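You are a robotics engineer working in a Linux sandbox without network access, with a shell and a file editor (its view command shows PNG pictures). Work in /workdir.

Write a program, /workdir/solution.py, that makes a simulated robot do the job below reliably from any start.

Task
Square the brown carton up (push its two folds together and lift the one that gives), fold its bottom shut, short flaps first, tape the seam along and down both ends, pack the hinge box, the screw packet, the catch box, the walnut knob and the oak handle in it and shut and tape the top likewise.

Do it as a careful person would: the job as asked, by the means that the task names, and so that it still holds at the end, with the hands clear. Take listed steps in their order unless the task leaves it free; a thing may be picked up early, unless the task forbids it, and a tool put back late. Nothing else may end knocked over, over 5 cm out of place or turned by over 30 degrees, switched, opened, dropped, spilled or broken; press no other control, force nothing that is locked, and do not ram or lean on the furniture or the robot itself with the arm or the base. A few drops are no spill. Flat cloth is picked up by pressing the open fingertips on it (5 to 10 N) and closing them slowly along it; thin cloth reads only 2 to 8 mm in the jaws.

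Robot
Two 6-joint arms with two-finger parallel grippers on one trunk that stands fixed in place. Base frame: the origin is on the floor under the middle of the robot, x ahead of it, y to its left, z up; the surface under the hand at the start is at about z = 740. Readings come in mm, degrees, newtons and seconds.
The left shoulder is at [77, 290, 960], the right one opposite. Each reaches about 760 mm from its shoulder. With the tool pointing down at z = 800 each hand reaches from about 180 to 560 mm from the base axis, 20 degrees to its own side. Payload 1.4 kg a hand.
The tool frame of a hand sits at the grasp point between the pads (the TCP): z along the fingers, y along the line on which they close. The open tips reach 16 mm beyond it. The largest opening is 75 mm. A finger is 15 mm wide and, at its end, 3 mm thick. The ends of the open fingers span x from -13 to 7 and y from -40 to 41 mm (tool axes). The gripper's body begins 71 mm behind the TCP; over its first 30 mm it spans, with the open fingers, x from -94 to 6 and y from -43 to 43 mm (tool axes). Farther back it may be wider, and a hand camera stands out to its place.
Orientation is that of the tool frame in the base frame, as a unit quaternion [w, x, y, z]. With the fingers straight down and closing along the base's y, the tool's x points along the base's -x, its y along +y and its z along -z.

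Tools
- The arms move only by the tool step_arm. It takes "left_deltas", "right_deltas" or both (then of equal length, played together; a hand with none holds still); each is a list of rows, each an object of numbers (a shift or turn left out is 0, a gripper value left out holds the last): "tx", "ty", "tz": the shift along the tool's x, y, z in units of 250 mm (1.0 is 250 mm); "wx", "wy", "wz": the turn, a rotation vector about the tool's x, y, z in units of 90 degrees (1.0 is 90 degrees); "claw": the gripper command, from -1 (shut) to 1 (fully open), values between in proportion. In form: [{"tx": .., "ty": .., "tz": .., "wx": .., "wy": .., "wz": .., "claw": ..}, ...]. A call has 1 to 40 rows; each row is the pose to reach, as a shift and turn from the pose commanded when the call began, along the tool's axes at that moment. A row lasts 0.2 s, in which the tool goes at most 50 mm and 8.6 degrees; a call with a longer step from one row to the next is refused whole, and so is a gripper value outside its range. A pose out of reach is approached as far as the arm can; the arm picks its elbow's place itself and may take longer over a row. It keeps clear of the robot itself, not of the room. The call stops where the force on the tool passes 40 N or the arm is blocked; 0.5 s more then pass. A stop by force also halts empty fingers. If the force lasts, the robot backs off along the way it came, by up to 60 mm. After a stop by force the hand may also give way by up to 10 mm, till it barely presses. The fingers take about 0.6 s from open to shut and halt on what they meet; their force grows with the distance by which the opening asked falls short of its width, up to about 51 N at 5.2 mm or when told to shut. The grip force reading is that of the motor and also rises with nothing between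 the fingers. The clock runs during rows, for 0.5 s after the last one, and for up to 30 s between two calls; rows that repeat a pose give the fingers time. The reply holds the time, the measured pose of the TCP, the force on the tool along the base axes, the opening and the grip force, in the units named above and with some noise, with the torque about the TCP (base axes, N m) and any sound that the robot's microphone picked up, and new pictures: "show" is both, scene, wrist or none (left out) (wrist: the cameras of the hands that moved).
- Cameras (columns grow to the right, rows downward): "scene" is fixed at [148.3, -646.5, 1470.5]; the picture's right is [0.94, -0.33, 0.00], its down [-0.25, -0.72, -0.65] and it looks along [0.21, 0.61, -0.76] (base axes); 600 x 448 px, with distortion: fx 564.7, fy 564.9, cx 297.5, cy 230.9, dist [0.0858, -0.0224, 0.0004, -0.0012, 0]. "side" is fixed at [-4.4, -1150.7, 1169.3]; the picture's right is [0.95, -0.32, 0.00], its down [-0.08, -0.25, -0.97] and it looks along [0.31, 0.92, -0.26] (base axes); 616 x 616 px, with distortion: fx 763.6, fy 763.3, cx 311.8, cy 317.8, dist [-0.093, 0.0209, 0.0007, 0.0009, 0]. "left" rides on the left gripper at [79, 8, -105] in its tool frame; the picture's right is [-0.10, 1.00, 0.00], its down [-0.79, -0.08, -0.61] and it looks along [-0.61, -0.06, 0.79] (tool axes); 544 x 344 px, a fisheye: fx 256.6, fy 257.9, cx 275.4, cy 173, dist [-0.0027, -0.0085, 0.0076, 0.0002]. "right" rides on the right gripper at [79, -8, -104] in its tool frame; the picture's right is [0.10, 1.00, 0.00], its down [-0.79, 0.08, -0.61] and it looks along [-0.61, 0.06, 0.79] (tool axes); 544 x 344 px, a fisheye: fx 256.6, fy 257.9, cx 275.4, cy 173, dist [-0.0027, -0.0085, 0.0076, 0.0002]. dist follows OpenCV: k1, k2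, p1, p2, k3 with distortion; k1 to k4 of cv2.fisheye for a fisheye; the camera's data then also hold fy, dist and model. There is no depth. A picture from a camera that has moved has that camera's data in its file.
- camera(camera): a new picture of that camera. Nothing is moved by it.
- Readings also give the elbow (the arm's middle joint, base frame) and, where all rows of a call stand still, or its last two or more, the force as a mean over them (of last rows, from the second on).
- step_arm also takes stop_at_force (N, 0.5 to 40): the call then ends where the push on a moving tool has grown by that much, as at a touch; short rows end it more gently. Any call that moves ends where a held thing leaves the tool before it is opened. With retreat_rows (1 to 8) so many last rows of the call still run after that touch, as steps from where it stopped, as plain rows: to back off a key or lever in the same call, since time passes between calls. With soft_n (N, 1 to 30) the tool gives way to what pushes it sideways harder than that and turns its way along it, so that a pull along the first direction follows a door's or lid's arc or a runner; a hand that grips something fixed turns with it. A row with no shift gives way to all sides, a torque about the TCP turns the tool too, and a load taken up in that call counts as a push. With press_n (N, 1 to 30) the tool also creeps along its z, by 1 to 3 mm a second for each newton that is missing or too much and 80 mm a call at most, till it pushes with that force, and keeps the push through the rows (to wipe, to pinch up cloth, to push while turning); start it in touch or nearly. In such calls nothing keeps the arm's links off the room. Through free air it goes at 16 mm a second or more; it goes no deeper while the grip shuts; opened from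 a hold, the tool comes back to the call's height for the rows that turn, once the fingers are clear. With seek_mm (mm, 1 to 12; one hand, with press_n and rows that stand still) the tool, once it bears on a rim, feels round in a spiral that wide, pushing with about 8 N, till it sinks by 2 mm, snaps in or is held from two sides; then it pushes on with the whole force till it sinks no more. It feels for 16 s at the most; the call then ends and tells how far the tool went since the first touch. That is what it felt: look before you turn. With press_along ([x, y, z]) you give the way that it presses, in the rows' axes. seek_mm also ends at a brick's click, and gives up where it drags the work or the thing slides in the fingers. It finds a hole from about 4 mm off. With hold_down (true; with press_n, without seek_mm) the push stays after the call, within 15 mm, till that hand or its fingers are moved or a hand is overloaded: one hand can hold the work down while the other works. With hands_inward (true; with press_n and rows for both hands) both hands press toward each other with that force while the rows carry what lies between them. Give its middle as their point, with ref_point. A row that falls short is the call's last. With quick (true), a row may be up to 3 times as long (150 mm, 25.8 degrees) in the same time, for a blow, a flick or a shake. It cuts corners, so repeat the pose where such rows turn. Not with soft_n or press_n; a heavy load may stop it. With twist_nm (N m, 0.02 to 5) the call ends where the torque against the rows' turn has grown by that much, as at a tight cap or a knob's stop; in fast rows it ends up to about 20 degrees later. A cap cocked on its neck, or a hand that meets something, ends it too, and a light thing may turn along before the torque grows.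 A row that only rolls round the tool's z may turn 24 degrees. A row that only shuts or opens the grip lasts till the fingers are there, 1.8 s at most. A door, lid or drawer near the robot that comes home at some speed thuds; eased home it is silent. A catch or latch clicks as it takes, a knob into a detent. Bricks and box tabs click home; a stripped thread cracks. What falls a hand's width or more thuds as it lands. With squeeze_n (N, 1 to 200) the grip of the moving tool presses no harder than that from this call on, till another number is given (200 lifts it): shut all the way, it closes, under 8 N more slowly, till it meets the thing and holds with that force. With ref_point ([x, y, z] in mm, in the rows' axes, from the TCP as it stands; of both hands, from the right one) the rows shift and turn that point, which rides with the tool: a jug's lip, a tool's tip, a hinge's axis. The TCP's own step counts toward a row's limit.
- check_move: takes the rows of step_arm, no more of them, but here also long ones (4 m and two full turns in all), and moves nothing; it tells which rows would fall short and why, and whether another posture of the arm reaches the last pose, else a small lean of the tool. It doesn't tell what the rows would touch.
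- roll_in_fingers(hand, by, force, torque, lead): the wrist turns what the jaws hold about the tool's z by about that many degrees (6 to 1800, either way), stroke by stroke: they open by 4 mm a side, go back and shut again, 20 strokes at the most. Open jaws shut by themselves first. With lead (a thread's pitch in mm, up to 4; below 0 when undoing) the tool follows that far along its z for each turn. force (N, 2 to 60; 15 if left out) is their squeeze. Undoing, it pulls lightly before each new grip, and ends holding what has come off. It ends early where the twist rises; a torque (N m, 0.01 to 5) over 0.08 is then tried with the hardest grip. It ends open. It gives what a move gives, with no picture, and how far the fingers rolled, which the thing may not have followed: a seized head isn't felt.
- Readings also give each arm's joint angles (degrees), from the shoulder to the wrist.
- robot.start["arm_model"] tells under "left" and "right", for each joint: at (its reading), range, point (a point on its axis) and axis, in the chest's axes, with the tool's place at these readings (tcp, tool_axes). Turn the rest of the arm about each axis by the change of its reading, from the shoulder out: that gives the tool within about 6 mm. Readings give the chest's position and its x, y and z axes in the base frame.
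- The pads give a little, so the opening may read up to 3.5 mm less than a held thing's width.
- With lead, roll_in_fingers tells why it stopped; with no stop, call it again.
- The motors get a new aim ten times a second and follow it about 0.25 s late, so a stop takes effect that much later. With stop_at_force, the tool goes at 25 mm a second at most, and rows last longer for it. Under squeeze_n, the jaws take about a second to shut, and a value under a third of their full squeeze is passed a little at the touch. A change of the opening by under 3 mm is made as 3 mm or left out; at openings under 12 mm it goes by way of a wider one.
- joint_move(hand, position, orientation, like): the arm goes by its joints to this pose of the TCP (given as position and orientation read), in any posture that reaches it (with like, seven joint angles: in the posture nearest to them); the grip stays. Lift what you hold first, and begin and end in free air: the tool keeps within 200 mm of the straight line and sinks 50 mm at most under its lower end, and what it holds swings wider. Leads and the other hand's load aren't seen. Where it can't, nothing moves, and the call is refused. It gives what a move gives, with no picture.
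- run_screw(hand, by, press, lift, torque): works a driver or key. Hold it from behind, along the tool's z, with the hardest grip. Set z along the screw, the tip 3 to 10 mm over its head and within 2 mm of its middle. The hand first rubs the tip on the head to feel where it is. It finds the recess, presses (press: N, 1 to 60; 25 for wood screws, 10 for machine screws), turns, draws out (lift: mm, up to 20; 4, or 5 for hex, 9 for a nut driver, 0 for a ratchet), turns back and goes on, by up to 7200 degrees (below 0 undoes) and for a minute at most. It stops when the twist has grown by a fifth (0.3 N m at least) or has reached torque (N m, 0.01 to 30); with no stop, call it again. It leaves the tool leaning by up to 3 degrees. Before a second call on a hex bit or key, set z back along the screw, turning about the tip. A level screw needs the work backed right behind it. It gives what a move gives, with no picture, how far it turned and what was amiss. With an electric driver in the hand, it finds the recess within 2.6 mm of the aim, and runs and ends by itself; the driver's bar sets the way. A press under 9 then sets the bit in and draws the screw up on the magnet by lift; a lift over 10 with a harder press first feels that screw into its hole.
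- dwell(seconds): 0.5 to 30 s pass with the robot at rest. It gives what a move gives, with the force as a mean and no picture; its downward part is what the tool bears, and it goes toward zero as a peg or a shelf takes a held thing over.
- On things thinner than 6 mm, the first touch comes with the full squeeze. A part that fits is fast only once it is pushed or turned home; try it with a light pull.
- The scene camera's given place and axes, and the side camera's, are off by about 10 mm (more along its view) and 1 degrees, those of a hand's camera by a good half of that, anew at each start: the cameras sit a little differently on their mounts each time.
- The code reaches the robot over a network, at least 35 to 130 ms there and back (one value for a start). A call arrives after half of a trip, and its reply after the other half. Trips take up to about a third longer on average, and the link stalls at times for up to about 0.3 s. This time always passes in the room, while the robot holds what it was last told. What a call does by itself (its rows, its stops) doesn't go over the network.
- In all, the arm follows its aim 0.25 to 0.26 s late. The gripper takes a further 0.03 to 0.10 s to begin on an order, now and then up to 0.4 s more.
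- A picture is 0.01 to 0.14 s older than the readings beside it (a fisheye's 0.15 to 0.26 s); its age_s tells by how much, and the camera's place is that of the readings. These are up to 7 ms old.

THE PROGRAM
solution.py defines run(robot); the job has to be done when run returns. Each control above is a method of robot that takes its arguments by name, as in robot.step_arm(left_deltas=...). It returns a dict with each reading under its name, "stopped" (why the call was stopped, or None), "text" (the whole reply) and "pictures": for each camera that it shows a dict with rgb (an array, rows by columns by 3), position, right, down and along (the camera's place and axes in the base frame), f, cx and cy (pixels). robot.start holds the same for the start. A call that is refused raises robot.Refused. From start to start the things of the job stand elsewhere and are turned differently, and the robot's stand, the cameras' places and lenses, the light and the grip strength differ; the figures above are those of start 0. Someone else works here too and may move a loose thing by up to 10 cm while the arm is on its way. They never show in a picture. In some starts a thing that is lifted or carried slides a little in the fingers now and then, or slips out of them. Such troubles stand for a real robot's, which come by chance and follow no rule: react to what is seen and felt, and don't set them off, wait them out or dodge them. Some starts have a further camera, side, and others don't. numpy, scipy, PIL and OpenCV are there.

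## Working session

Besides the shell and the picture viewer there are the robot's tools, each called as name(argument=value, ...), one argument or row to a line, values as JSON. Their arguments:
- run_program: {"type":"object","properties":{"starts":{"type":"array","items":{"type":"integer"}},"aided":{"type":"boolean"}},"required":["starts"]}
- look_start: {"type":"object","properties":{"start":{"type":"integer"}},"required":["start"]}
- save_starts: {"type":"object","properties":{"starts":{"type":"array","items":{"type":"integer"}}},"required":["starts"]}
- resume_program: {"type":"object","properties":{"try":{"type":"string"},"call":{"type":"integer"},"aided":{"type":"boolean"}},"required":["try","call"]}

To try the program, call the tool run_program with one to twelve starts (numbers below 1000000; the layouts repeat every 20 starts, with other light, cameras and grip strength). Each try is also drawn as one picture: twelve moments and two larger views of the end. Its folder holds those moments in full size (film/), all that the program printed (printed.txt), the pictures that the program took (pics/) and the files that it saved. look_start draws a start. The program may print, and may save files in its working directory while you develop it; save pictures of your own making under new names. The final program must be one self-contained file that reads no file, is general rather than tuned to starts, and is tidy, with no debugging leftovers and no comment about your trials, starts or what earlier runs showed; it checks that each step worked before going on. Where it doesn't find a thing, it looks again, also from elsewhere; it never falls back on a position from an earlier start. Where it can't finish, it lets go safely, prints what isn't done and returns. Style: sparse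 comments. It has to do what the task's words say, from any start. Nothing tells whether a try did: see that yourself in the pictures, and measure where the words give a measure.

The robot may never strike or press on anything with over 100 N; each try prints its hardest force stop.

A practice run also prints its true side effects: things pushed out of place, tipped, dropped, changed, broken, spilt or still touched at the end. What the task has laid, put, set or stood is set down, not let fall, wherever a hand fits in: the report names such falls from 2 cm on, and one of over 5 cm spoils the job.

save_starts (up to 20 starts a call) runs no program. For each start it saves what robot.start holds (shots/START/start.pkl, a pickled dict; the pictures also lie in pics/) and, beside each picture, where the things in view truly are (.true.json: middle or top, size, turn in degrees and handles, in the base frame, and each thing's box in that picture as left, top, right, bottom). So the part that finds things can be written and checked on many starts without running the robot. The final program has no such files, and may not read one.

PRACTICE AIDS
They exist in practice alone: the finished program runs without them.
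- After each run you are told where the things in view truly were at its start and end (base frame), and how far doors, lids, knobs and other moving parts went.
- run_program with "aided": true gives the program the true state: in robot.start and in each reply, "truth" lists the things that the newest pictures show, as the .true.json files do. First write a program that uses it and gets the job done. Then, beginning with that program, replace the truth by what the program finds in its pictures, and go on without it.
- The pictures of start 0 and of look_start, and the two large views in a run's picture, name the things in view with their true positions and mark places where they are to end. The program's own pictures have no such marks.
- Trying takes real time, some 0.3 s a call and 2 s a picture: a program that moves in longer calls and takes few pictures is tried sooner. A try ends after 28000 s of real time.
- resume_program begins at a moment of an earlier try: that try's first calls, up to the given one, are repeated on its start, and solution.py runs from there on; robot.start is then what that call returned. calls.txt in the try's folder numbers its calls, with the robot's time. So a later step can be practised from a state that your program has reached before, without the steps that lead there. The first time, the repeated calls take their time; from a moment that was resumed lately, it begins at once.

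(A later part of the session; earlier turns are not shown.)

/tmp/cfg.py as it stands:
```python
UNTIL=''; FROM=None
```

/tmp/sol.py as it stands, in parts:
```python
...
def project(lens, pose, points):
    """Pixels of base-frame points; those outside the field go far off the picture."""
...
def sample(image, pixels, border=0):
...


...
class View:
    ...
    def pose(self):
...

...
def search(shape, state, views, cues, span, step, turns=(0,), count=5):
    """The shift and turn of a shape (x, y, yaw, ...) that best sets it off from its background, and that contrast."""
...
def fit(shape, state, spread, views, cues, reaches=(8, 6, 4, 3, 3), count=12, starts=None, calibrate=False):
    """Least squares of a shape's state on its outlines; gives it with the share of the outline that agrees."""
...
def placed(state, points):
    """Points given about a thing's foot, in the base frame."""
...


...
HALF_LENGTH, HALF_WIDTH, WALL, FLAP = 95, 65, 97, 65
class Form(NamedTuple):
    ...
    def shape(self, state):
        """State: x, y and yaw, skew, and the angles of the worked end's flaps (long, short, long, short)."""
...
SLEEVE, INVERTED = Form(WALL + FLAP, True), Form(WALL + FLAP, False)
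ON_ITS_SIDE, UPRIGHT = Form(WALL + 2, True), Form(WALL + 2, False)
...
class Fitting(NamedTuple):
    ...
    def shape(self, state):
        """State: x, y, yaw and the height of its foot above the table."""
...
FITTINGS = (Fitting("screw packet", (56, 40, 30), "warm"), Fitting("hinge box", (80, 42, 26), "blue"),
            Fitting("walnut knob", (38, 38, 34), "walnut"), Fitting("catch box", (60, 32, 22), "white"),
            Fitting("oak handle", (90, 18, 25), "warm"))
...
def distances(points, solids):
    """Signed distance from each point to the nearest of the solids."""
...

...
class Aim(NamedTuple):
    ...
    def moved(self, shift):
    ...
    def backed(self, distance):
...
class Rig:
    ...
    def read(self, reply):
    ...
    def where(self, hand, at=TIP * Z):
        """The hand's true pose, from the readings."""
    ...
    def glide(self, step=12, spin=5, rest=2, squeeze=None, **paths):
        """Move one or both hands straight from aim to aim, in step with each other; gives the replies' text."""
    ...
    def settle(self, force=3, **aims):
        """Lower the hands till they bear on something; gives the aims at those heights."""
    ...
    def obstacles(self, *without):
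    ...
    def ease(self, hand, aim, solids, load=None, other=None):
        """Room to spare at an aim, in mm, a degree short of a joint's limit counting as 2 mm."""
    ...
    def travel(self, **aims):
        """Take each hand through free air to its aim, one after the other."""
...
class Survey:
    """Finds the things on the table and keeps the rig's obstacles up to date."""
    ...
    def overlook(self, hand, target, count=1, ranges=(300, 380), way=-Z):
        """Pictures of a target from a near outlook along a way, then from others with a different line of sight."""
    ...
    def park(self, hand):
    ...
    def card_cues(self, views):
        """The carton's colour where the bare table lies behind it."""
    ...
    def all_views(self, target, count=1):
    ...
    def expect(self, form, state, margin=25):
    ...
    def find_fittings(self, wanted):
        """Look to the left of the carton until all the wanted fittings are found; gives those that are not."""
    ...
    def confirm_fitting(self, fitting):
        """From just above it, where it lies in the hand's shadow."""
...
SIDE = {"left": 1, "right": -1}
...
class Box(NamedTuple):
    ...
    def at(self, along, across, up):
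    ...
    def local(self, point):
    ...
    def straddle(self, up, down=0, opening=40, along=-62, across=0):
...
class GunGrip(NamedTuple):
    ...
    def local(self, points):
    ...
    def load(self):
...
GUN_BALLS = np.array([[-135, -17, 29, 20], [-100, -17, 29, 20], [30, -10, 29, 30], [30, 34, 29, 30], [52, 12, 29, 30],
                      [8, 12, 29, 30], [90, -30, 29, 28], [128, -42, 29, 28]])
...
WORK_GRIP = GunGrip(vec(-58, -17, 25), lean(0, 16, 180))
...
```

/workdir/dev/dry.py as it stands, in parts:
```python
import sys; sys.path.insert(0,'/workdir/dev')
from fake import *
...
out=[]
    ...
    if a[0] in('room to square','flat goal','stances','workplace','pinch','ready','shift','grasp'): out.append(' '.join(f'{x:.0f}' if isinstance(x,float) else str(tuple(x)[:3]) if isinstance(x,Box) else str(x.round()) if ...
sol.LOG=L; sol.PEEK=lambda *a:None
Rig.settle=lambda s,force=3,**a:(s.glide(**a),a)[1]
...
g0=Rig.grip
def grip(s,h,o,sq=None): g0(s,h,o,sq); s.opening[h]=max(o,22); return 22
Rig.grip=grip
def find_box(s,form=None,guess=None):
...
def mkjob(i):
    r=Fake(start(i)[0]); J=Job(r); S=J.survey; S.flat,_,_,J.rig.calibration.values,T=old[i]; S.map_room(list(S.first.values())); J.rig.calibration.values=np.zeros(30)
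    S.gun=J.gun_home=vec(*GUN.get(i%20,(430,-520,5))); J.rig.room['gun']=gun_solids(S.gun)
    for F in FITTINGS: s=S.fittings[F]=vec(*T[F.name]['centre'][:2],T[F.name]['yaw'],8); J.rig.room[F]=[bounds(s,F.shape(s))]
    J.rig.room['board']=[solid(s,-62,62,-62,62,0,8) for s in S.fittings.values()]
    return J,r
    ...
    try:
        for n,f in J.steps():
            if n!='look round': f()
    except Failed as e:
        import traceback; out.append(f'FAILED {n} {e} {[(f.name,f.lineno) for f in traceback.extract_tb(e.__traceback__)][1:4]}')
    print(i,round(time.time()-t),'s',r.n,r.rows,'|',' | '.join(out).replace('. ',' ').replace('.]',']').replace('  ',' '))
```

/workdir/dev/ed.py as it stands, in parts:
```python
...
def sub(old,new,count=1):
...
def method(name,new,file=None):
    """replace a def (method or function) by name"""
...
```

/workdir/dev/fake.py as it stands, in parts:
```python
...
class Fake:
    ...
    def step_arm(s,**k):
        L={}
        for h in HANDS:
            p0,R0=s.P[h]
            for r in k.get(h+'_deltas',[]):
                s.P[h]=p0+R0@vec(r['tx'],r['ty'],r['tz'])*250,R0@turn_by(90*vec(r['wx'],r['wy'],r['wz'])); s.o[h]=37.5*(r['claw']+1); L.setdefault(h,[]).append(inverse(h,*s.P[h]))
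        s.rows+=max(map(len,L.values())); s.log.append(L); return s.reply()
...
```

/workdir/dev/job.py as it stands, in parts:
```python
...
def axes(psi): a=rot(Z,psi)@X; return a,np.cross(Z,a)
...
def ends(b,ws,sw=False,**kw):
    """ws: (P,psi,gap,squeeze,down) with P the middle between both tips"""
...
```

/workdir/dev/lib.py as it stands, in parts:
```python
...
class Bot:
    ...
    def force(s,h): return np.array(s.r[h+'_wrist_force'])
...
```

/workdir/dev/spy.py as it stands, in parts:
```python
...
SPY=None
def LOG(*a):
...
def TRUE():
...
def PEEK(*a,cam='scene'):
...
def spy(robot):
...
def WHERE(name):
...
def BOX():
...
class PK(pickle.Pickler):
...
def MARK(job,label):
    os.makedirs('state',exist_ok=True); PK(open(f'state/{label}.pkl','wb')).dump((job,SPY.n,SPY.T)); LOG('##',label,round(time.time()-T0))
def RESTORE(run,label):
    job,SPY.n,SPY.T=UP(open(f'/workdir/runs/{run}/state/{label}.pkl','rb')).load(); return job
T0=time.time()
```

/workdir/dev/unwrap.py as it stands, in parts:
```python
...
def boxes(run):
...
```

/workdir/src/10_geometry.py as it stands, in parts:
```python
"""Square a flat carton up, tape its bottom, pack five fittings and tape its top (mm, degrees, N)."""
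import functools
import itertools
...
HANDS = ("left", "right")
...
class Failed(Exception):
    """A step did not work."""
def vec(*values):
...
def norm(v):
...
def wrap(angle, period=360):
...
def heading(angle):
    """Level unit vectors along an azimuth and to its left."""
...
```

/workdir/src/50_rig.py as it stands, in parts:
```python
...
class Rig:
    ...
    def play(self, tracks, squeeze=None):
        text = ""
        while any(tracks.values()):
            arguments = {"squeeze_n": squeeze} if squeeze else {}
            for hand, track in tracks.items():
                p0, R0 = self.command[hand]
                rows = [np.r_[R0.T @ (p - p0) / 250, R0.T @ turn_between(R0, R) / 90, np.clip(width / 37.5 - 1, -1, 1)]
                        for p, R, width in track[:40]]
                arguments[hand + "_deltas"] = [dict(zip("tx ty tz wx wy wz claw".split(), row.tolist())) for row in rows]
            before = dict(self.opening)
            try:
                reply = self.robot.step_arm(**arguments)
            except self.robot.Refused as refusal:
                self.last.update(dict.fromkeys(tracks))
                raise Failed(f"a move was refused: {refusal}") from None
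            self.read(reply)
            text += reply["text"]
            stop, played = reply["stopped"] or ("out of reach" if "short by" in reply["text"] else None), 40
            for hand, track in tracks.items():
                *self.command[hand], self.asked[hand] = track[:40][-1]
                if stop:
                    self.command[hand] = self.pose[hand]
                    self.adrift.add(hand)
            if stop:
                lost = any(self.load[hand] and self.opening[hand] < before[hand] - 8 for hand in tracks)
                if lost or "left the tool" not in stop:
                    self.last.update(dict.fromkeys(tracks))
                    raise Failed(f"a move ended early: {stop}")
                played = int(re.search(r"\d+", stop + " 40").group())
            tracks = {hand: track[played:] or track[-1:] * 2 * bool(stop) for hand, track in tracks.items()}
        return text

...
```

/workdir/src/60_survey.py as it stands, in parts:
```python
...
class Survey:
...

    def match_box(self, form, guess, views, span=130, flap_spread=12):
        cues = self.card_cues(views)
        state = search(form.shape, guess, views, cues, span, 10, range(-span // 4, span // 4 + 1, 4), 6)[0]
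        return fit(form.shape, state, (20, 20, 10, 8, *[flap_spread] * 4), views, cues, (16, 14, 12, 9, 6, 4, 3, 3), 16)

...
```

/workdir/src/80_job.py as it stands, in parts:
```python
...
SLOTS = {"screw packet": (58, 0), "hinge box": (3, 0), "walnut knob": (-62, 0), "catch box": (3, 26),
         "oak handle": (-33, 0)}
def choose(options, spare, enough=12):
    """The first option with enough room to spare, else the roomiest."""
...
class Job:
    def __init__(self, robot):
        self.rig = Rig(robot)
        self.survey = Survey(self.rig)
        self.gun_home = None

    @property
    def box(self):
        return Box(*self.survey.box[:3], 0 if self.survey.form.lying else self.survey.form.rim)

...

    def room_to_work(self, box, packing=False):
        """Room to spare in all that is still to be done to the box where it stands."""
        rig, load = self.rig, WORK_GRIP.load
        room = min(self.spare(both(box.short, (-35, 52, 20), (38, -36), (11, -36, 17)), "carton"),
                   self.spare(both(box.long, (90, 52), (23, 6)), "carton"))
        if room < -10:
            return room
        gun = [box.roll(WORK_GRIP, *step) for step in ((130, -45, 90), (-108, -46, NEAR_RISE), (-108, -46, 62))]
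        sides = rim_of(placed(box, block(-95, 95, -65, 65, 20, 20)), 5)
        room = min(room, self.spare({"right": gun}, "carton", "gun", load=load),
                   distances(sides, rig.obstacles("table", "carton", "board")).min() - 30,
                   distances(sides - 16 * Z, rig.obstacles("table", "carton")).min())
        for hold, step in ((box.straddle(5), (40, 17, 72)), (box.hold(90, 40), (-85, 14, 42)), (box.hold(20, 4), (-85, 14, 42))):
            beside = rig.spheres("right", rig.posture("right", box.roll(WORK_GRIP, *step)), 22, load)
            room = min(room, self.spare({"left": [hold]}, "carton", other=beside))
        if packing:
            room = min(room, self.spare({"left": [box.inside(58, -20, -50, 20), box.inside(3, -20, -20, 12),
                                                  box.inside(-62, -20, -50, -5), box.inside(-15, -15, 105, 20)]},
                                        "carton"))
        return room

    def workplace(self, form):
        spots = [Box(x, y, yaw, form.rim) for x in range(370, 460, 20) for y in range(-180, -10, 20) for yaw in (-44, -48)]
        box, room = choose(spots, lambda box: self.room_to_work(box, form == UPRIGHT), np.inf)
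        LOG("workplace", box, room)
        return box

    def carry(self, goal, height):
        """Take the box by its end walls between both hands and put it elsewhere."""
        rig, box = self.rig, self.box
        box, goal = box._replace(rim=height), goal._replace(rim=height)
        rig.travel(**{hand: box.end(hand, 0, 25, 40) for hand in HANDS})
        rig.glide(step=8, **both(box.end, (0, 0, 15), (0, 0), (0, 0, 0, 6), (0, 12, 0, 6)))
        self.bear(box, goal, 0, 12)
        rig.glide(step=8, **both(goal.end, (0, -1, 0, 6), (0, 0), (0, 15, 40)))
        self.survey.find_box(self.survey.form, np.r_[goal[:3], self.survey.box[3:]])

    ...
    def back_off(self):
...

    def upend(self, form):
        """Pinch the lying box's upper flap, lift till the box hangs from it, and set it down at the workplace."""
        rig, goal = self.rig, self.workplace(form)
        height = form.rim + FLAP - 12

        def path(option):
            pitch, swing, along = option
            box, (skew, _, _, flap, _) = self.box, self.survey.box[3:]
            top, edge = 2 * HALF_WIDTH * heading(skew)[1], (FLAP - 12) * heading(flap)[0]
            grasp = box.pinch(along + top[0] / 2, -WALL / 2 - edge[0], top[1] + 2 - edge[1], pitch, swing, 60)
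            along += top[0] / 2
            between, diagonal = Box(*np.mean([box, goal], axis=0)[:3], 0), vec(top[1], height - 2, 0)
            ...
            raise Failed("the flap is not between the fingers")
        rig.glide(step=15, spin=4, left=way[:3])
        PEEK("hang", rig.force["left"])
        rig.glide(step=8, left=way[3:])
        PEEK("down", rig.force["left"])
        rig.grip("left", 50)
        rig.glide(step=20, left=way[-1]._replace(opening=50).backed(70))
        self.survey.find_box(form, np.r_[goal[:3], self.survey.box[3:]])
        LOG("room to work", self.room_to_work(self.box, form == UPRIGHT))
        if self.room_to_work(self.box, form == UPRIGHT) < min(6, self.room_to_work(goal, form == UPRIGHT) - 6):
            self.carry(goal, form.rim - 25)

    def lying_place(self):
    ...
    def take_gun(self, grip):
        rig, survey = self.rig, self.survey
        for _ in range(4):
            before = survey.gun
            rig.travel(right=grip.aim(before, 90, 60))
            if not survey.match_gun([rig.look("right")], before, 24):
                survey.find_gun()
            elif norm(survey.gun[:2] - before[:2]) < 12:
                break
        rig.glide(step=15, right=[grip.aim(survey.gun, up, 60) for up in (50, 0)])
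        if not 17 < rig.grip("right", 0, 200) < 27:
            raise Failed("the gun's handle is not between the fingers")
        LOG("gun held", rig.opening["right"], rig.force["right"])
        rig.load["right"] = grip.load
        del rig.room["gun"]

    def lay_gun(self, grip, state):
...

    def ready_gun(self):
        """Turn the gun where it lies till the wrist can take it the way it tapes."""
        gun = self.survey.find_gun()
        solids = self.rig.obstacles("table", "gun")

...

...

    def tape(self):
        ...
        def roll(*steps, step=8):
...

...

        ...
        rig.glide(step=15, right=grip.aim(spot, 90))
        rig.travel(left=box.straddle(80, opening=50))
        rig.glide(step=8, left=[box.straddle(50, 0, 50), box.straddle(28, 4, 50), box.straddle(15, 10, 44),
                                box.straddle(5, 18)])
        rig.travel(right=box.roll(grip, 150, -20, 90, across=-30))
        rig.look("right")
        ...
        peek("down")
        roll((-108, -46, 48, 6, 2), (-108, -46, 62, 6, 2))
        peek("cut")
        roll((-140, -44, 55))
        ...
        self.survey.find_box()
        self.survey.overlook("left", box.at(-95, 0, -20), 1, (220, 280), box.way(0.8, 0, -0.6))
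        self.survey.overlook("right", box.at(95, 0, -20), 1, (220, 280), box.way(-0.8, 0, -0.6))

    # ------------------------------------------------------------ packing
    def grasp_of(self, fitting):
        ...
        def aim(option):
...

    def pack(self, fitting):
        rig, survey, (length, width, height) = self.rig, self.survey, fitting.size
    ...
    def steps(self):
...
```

```bash
cd /workdir && cat > /tmp/e.py <<'E'
import sys; sys.path.insert(0,'/workdir/dev')
from ed import *
method('match_box','''
    def match_box(self, form, guess, views, turns=32):
        cues, spread = self.card_cues(views), (20, 20, 10, 8, 12, 12, 12, 12)
        state = search(form.shape, guess, views, cues, 130, 10, range(-turns, turns + 1, 4), 6)[0]
        state = fit(form.shape, state, spread, views, cues, (16, 14, 12, 9, 6, 4), 16)[0]
        for flap in range(4, 8):
            trials = [np.where(np.arange(8) == flap, angle, state) for angle in (state[flap], 0, 25, 40, 55, 85)]
            contrasts = vec(*[search(form.shape, trial, views, cues, 0, 4, count=12)[1] for trial in trials])
            contrasts[0] += 0.035
            state = trials[contrasts.argmax()]
        return fit(form.shape, state, spread, views, cues, (9, 6, 4, 3, 3), 16)

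    def identify(self, guesses):
        """Which of several ways the carton rests in, after a mishap."""
        views = self.all_views(placed(self.box, 90 * Z), 2)
        matches = {form: self.match_box(form, guess, views, 88) for form, guess in guesses.items()}
        form = max(matches, key=lambda form: matches[form][1])
        LOG("identify", matches, BOX(), TRUE())
        if matches[form][1] < 0.6:
            raise Failed("the carton was not found")
        self.expect(form, matches[form][0], 4)

    def tape_seen(self, box):
        """Whether a strip warmer than the card runs along the seam and down both ends."""
        stations = vec(-126, -111, -75, -38, 0, 38, 75, 111, 126)
        along, across = np.meshgrid(stations, (-12, 12, -44, 44), indexing="ij")
        spots = placed(box, np.stack([np.clip(along, -96, 96), across, box.rim - np.maximum(abs(along) - 96, 0)], -1))
        normals = np.where(abs(stations[:, None]) > 96, np.sign(stations[:, None]) * box.way(1, 0, 0), Z)
        warmer = np.full(len(stations), -np.inf)
        for count in (1, 2):
            for hand, side in SIDE.items():
                for view in self.overlook(hand, box.at(-95 * side, 0, -20), count, (220, 280), box.way(0.9 * side, 0, -0.45)):
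                    warmth = np.where(view.clear, cv2.blur(view.tones[..., 0] - view.tones[..., 2], (3, 3)), np.nan)
                    values, sights = sample(warmth, project(view.lens, view.pose, spots), np.nan), view.pose[0] - spots[:, 0]
                    facing = (sights * normals).sum(axis=1) > 0.15 * norm(sights)
                    step = values[:, :2].min(axis=1) - np.fmin(values[:, 2], values[:, 3])
                    warmer = np.fmax(warmer, np.where(facing, step, np.nan))
            LOG("tape", 100 * warmer)
            taped = warmer > 0.12
            if taped[:2].all() and taped[-2:].all() and taped.sum() >= 8:
                return True
        return False
''')
sub('''                lost = any(self.load[hand] and self.opening[hand] < before[hand] - 8 for hand in tracks)
                if lost or "left the tool" not in stop:
                    self.last.update(dict.fromkeys(tracks))
                    raise Failed(f"a move ended early: {stop}")
''','''                if "left the tool" not in stop:
                    self.last.update(dict.fromkeys(tracks))
                    raise Failed(f"a move ended early: {stop}")
''')
sub('''            if stop:
                if "left''','''                if self.load[hand] and self.opening[hand] < 8:
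                    self.load[hand] = self.last[hand] = None
                    raise Failed(f"what the {hand} hand held slipped out")
            if stop:
                if "left''')
sub('''            before = dict(self.opening)
''','')
sub('''        LOG("room to work", self.room_to_work(self.box, form == UPRIGHT))
        if self.room_to_work(self.box, form == UPRIGHT) < min(6, self.room_to_work(goal, form == UPRIGHT) - 6):
            self.carry(goal, form.rim - 25)
''','')
sub('''    def upend(self, form):''','''    def upend(self):''')
sub('''        rig, goal = self.rig, self.workplace(form)
        height''','''        form = INVERTED if self.survey.form == SLEEVE else UPRIGHT
        rig, goal = self.rig, self.workplace(form)
        height''')
sub('''        self.gun_home = None

''','''        self.gun_home = None
        self.taped = set()
        self.unpacked = list(FITTINGS)

''')
sub('''    def room_to_work(self, box, packing=False):''','''    def room_to_work(self, box):''')
sub('''        if packing:
''','''        if box.rim == UPRIGHT.rim and self.unpacked:
''')
sub('lambda box: self.room_to_work(box, form == UPRIGHT), np.inf)','self.room_to_work, np.inf)')
sub('''    def carry(self, goal, height):''','''    def cramped(self):
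        room = self.room_to_work(self.box)
        LOG("room to work", room)
        return room < 4 and room < self.room_to_work(self.workplace(self.survey.form)) - 8

    def move_box(self):
        self.carry(self.workplace(self.survey.form), self.survey.form.rim - 22)

    def carry(self, goal, height):''')
method('ready_gun','''
    def gun_place(self):
        """The nearest way for the gun to lie in which the wrist can take it as it tapes."""
        gun, solids = self.survey.gun, self.rig.obstacles("table", "gun")

        def spare(state):
            return min(self.spare({"right": [WORK_GRIP.aim(state, up, 60) for up in (0, 90)]}, "gun"),
                       (distances(placed(state, GUN_BALLS[:, :3]), solids) - GUN_BALLS[:, 3]).min() - 20)

        changes = sorted(itertools.product((0, -30, -60, -90), (0, -25, 25), range(0, 71, 5)),
                         key=lambda change: norm(vec(*change) * (0.5, 0.5, 1)))
        goal, room = choose([gun + change for change in changes], spare, 18)
        return gun if spare(gun) > min(4, room - 8) else goal
''')
sub('''        rig.travel(left=box.straddle(80, opening=50))
        rig.glide(step=8, left=[box.straddle(50, 0, 50), box.straddle(28, 4, 50), box.straddle(15, 10, 44),
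                                box.straddle(5, 18)])
''','''        span = np.clip(2 * FLAP * (1 - heading(min(self.survey.box[4::2]))[0][1]) + 24, 50, 75)
        rig.travel(left=box.straddle(80, 0, span))
        rig.glide(step=8, left=[box.straddle(50, 0, span), box.straddle(28, 4, 50), box.straddle(15, 10, 44),
                                box.straddle(5, 18)])
''')
sub('''        roll((-108, -46, 48, 6, 2), (-108, -46, 62, 6, 2))
''','''        heard = roll((-108, -46, 48, 6, 2), (-108, -46, 62, 6, 2))
        for rise in (67, 72, 77):
            if "snap" not in heard:
                heard = roll((-108, -48, rise, 6, 3))
''')
sub('''        self.survey.overlook("left", box.at(-95, 0, -20), 1, (220, 280), box.way(0.8, 0, -0.6))
        self.survey.overlook("right", box.at(95, 0, -20), 1, (220, 280), box.way(-0.8, 0, -0.6))
''','''        if min(self.survey.box[4::2]) > 66 and self.survey.tape_seen(self.box):
            self.taped.add(self.survey.form)
''')
s=open('/workdir/src/80_job.py').read()
s=s[:s.index('    def pack(self')]+'''    def pick(self, fitting):
        """Take a fitting up; gives its corners in tool axes."""
        rig, survey, (length, width, _) = self.rig, self.survey, fitting.size
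        for _ in range(4):
            if fitting not in survey.fittings and survey.find_fittings([fitting]):
                raise Failed(f"the {fitting.name} was not found")
            before = survey.fittings[fitting]
            rig.travel(left=self.grasp_of(fitting).backed(45).moved(25 * Z)._replace(opening=75))
            if not survey.confirm_fitting(fitting):
                del survey.fittings[fitting]
            elif norm(survey.fittings[fitting][:2] - before[:2]) < 12:
                break
        else:
            raise Failed(f"the {fitting.name} was not seen under the hand")
        grasp = self.grasp_of(fitting)
        corners = (fitting.shape(survey.fittings.pop(fitting)).reshape(-1, 3) - grasp.tcp) @ grasp.axes
        rig.glide(left=[grasp.backed(35), grasp])
        if abs(rig.grip("left", 0, 15) - width) > 8:
            raise Failed(f"the {fitting.name} is not between the fingers")
        LOG("held", rig.opening["left"], rig.force["left"])
        del rig.room[fitting]
        rig.load["left"] = 1, 15 * Z, np.array([[x * (length - width) / 2, 0, 15, width / 2 + 8] for x in (-1, 0, 1)])
        rig.glide(step=20, left=grasp._replace(opening=0).backed(30).moved(50 * Z))
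        return corners

    def pack(self):
        rig, box, fitting = self.rig, self.box, self.unpacked[0]
        along, base = SLOTS[fitting.name]

        def inside(along, across, up, sway):
            return choose([box.inside(along, across, up, sway + more) for more in range(40)],
                          lambda aim: rig.ease("left", aim, rig.room["body"]), 4)[0]

        self.survey.park("right")
        corners, sway = self.pick(fitting), np.clip(along / 4, -12, 15)
        down = inside(along, -20, base + 30 - box.rim, sway)
        corners = box.local(down.point + corners @ down.axes.T)
        down = down.moved(box.way(along - corners[:, 0].mean(), 0, base + 8 - box.rim - corners[:, 2].min()))
        way = [inside(-15, -15, 112, 12), inside(0.3 * along - 5, -17, 45, sway / 2), down.moved(24 * Z)]
        rig.travel(left=way[0])
        rig.glide(step=15, left=way[1:])
        for up in (16, 10, 5, 0):
            rig.glide(step=5, left=down.moved(up * Z))
            LOG("lower", up, box.local(rig.where("left", 0 * Z).point) - box.local(down.point), rig.force["left"])
            if rig.force["left"][2] > 6:
                break
        opening = fitting.size[1] + 10
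        rig.load["left"] = None
        rig.grip("left", opening)
        self.unpacked.remove(fitting)
        rig.glide(step=20, left=[aim._replace(opening=opening) for aim in way[::-1]])
        self.survey.find_box()
        LOG(*[WHERE(f.name) for f in FITTINGS if f not in self.unpacked])

    # ------------------------------------------------------------ the whole job

    def next_step(self):
        """What the things' state, as last seen, calls for: a name and an action."""
        survey = self.survey
        if self.gun_home is None:
            return "look round", self.first_look
        if survey.form is None:
            return "square the carton", self.square
        end = "top" if INVERTED in self.taped else "bottom"
        if survey.form.lying:
            return f"turn the {end} up", self.upend
        if survey.form == INVERTED and end == "top":
            return "tip the carton over", self.tip_over
        if survey.form in self.taped:
            if norm(survey.gun[:2] - self.gun_home[:2]) > 20 or abs(wrap(survey.gun[2] - self.gun_home[2])) > 10:
                return "put the tape gun back", functools.partial(self.shift_gun, self.gun_home)
            return None
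        if self.cramped():
            return f"make room at the {end}", self.move_box
        if end == "top" and self.unpacked:
            return f"pack the {self.unpacked[0].name}", self.pack
        if min(survey.box[5::2]) < 60 and max(survey.box[4::2]) < 20:
            return f"fold the short {end} flaps", self.fold_short_flaps
        if min(survey.box[4::2]) < 33:
            return f"fold the long {end} flaps", self.fold_long_flaps
        if (place := self.gun_place()) is not survey.gun:
            return "turn the tape gun", functools.partial(self.shift_gun, place)
        return f"tape the {end}", self.tape

    def let_go(self):
        """Put down whatever is held and draw the hands back."""
        rig = self.rig
        if rig.load["right"]:
            self.back_off()
            self.survey.park("left")
            rig.travel(right=self.gun_grip.aim(self.survey.gun, 90))
            self.lay_gun(self.gun_grip, self.survey.gun)
        for hand in HANDS:
            if rig.opening[hand] > rig.asked[hand] + 1.5:
                rig.settle(**{hand: rig.where(hand)})
                rig.load[hand] = None
                rig.grip(hand, min(rig.opening[hand] + 15, 75))
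        self.back_off()

    def recover(self):
        survey = self.survey
        self.let_go()
        if survey.form:
            shut, open_ = np.r_[survey.box[:4], [85] * 4], np.r_[survey.box[:4], np.zeros(4)]
            guesses = {INVERTED: shut, ON_ITS_SIDE: open_, UPRIGHT: open_} if self.taped else {SLEEVE: open_, INVERTED: open_}
            survey.identify({**guesses, survey.form: survey.box})

    def work(self):
        tries = collections.Counter()
        while step := self.next_step():
            name, action = step
            tries[name] += 1
            if tries[name] > 4:
                raise Failed(f"could not {name}")
            MARK(self, name)
            try:
                action()
            except Failed as failure:
                FAIL(name, failure)
                self.recover()
        for hand in HANDS:
            self.survey.park(hand)
'''
open('/workdir/src/80_job.py','w').write(s)
sub('''        rig.load["right"] = grip.load
''','''        rig.load["right"], self.gun_grip = grip.load, grip
''')
sub("self.gun_home = None\n        self.taped","self.gun_home = self.gun_grip = None\n        self.taped")
sub('''    os.makedirs('state',exist_ok=True); PK(open(f'state/{label}.pkl','wb')).dump((job,SPY.n,SPY.T)); LOG('##',label,round(time.time()-T0))
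''','''    os.makedirs('state',exist_ok=True); PK(open(f'state/{SPY.n}.pkl','wb')).dump((job,SPY.n,SPY.T)); LOG('##',label,round(time.time()-T0))
    if UNTIL and UNTIL in label: raise StopIteration
def FAIL(name,e):
    print('FAILED',SPY.n,name,str(e)[:60]); LOG('FAILED',name,e,[(f.name,f.lineno) for f in traceback.extract_tb(e.__traceback__)][1:]); PEEK('failed')
''')
E
python3 /tmp/e.py
cat > dev/main.py <<'E'
def run(robot):
    r=spy(robot); job=RESTORE(*FROM) if FROM else Job(r)
    try: job.work(); PEEK('## done')
    except StopIteration: pass
    except Exception as e: FAIL('END',e)
E
cat > dev/b.sh <<'E'
#!/bin/bash
# b.sh [until] [run call]
cd /workdir
if [ -n "$2" ]; then echo "UNTIL='$1'; FROM=('$2','$3')" > /tmp/cfg.py; grep "^$3 ##" runs/$2/log.txt; else echo "UNTIL='$1'; FROM=None" > /tmp/cfg.py; fi
python3 dev/mk.py dev/spy.py /tmp/cfg.py dev/main.py && python3 -m py_compile solution.py
E
sed -i 's/^import functools/import collections\nimport functools/' src/10_geometry.py
python3 - <<'E'
s=open('/workdir/dev/dry.py').read()
s=s.replace('''        for n,f in J.steps():
            if n!='look round': f()''','''        n=''; J.work()''').replace("sol.LOG=L;","import traceback\ndef FAIL(n,e): out.append(f'FAILED {n} {e} {[(f.name,f.lineno) for f in traceback.extract_tb(e.__traceback__)][1:4]}'); raise Failed('x')\nsol.FAIL=FAIL; sol.MARK=lambda *a:None; Survey.tape_seen=lambda *a:True\nsol.LOG=L;")
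s=s.replace("def grip(s,h,o,sq=None): g0(s,h,o,sq); s.opening[h]=max(o,22); return 22","def grip(s,h,o,sq=None):\n    s.robot.least[h]=0 if o else 22 if sq!=15 else s.robot.job.unpacked[0].size[1]; return g0(s,h,o,sq)").replace("J=Job(r);","J=r.job=Job(r); r.least=dict.fromkeys(HANDS,0);")
open('/workdir/dev/dry.py','w').write(s)
s=open('/workdir/dev/fake.py').read().replace("s.o[h]=37.5*(r['claw']+1)","s.o[h]=max(s.least[h],37.5*(r['claw']+1))"); open('/workdir/dev/fake.py','w').write(s)
E
python3 dev/dry.py 0 3 9 16 2>&1 | cut -c1-700
```

```text
0 7 s 233 3100 | room -16 | flat [420 -90 -88] 11 | stanc [(30, 0, 0, 14), (15, 0, 0, 15)] | workp (390, -180, -48) 24 | pinch (55, 50, -20) 39 | shift [ 329 -501  18] 3 | workp (410, -80, -48) 17 | pinch (55, 35, -20) 25 | grasp screw [-70 12  0] 20 | grasp screw [-70 12  0] 20 | grasp hinge [-81 12  0] 33 | grasp hinge [-81 12  0] 33 | grasp walnu [-8 12 0] 41 | grasp walnu [-8 12 0] 41 | grasp catch [-77 12  0] 29 | grasp catch [-77 12  0] 29 | grasp oak h [21 12 0] 29 | grasp oak h [21 12 0] 29 | shift [ 329 -476  -7] 3
3 7 s 234 3096 | room -13 | flat [ 360 -110 -104] 11 | stanc [(30, 0, 0, 14), (15, 0, 0, 15)] | workp (390, -180, -48) 24 | pinch (55, 50, -20) 17 | shift [ 376 -487  23] 23 | workp (430, -60, -44) 20 | pinch (55, 35, -20) 42 | grasp screw [59 12 0] 30 | grasp screw [59 12 0] 30 | grasp hinge [48 12 0] 33 | grasp hinge [48 12 0] 33 | grasp walnu [-14 12  0] 41 | grasp walnu [-14 12  0] 41 | grasp catch [52 12 0] 29 | grasp catch [52 12 0] 29 | grasp oak h [-30 12  0] 29 | grasp oak h [-30 12  0] 29 | shift [ 406 -487  -2] 23
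9 7 s 233 3121 | room -17 | flat [380 -70 -80] 14 | stanc [(30, -15, 0, 14), (30, 0, 0, 14)] | workp (390, -180, -48) 24 | pinch (45, 50, -20) 20 | shift [ 430 -545  25] 23 | workp (390, -100, -48) 17 | pinch (55, 35, -20) 25 | grasp screw [ 0 12 0] 30 | grasp screw [ 0 12 0] 30 | grasp hinge [-11 12  0] 33 | grasp hinge [-11 12  0] 33 | grasp walnu [11 12 0] 39 | grasp walnu [11 12 0] 39 | grasp catch [-7 12 0] 29 | grasp catch [-7 12 0] 29 | grasp oak h [91 12 0] 32 | grasp oak h [91 12 0] 32 | shift [ 430 -520  5] 23
16 6 s 234 3061 | room -6 | flat [ 360 -70 -104] 14 | stanc [(30, 0, 0, 14), (30, 0, 0, 14)] | workp (390, -180, -48) 24 | pinch (45, 50, -20) 18 | shift [ 430 -545  25] 23 | workp (430, -60, -44) 20 | pinch (55, 35, -20) 42 | grasp screw [ 1 12 0] 30 | grasp screw [ 1 12 0] 30 | grasp hinge [-10 12  0] 33 | grasp hinge [-10 12  0] 33 | grasp walnu [-6 12 0] 39 | grasp walnu [-6 12 0] 39 | grasp catch [-6 12 0] 29 | grasp catch [-6 12 0] 29 | grasp oak h [-88 12  0] 32 | grasp oak h [-88 12  0] 32 | shift [ 430 -520  5] 23
```

```bash
cd /workdir && cat > /tmp/a.py <<'E'
import sys; sys.path.insert(0,'/workdir/dev')
from unwrap import *
np.set_printoptions(precision=0)
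run='067_start1'
for l,r,k,rim in ((173,175,171,162),(358,360,356,99),(131,129,132,162),(316,314,317,99)):
    S=Survey.__new__(Survey); S.overlook=lambda h,*a:[view(run,l if h=='left' else r)]
    print(S.tape_seen(Box(*dict(boxes(run))[k][:3],rim)))
E
python3 /tmp/a.py; dev/b.sh
```

```text
tape [79. 74. 45. 70. 90. 96. 94. 60. 44.]
True
tape [110. 106.  42.  56.  78.  92.  98.  68.  46.]
True
tape [  1.  -6.  19.  10.  21.   0.  -1. -inf -inf]
tape [  1.  -6.  19.  10.  21.   0.  -1. -inf -inf]
False
tape [  6.   1.   6.   8.  12.   5.  -2. -inf -inf]
tape [  6.   1.   6.   8.  12.   5.  -2. -inf -inf]
False
1805 lines
```

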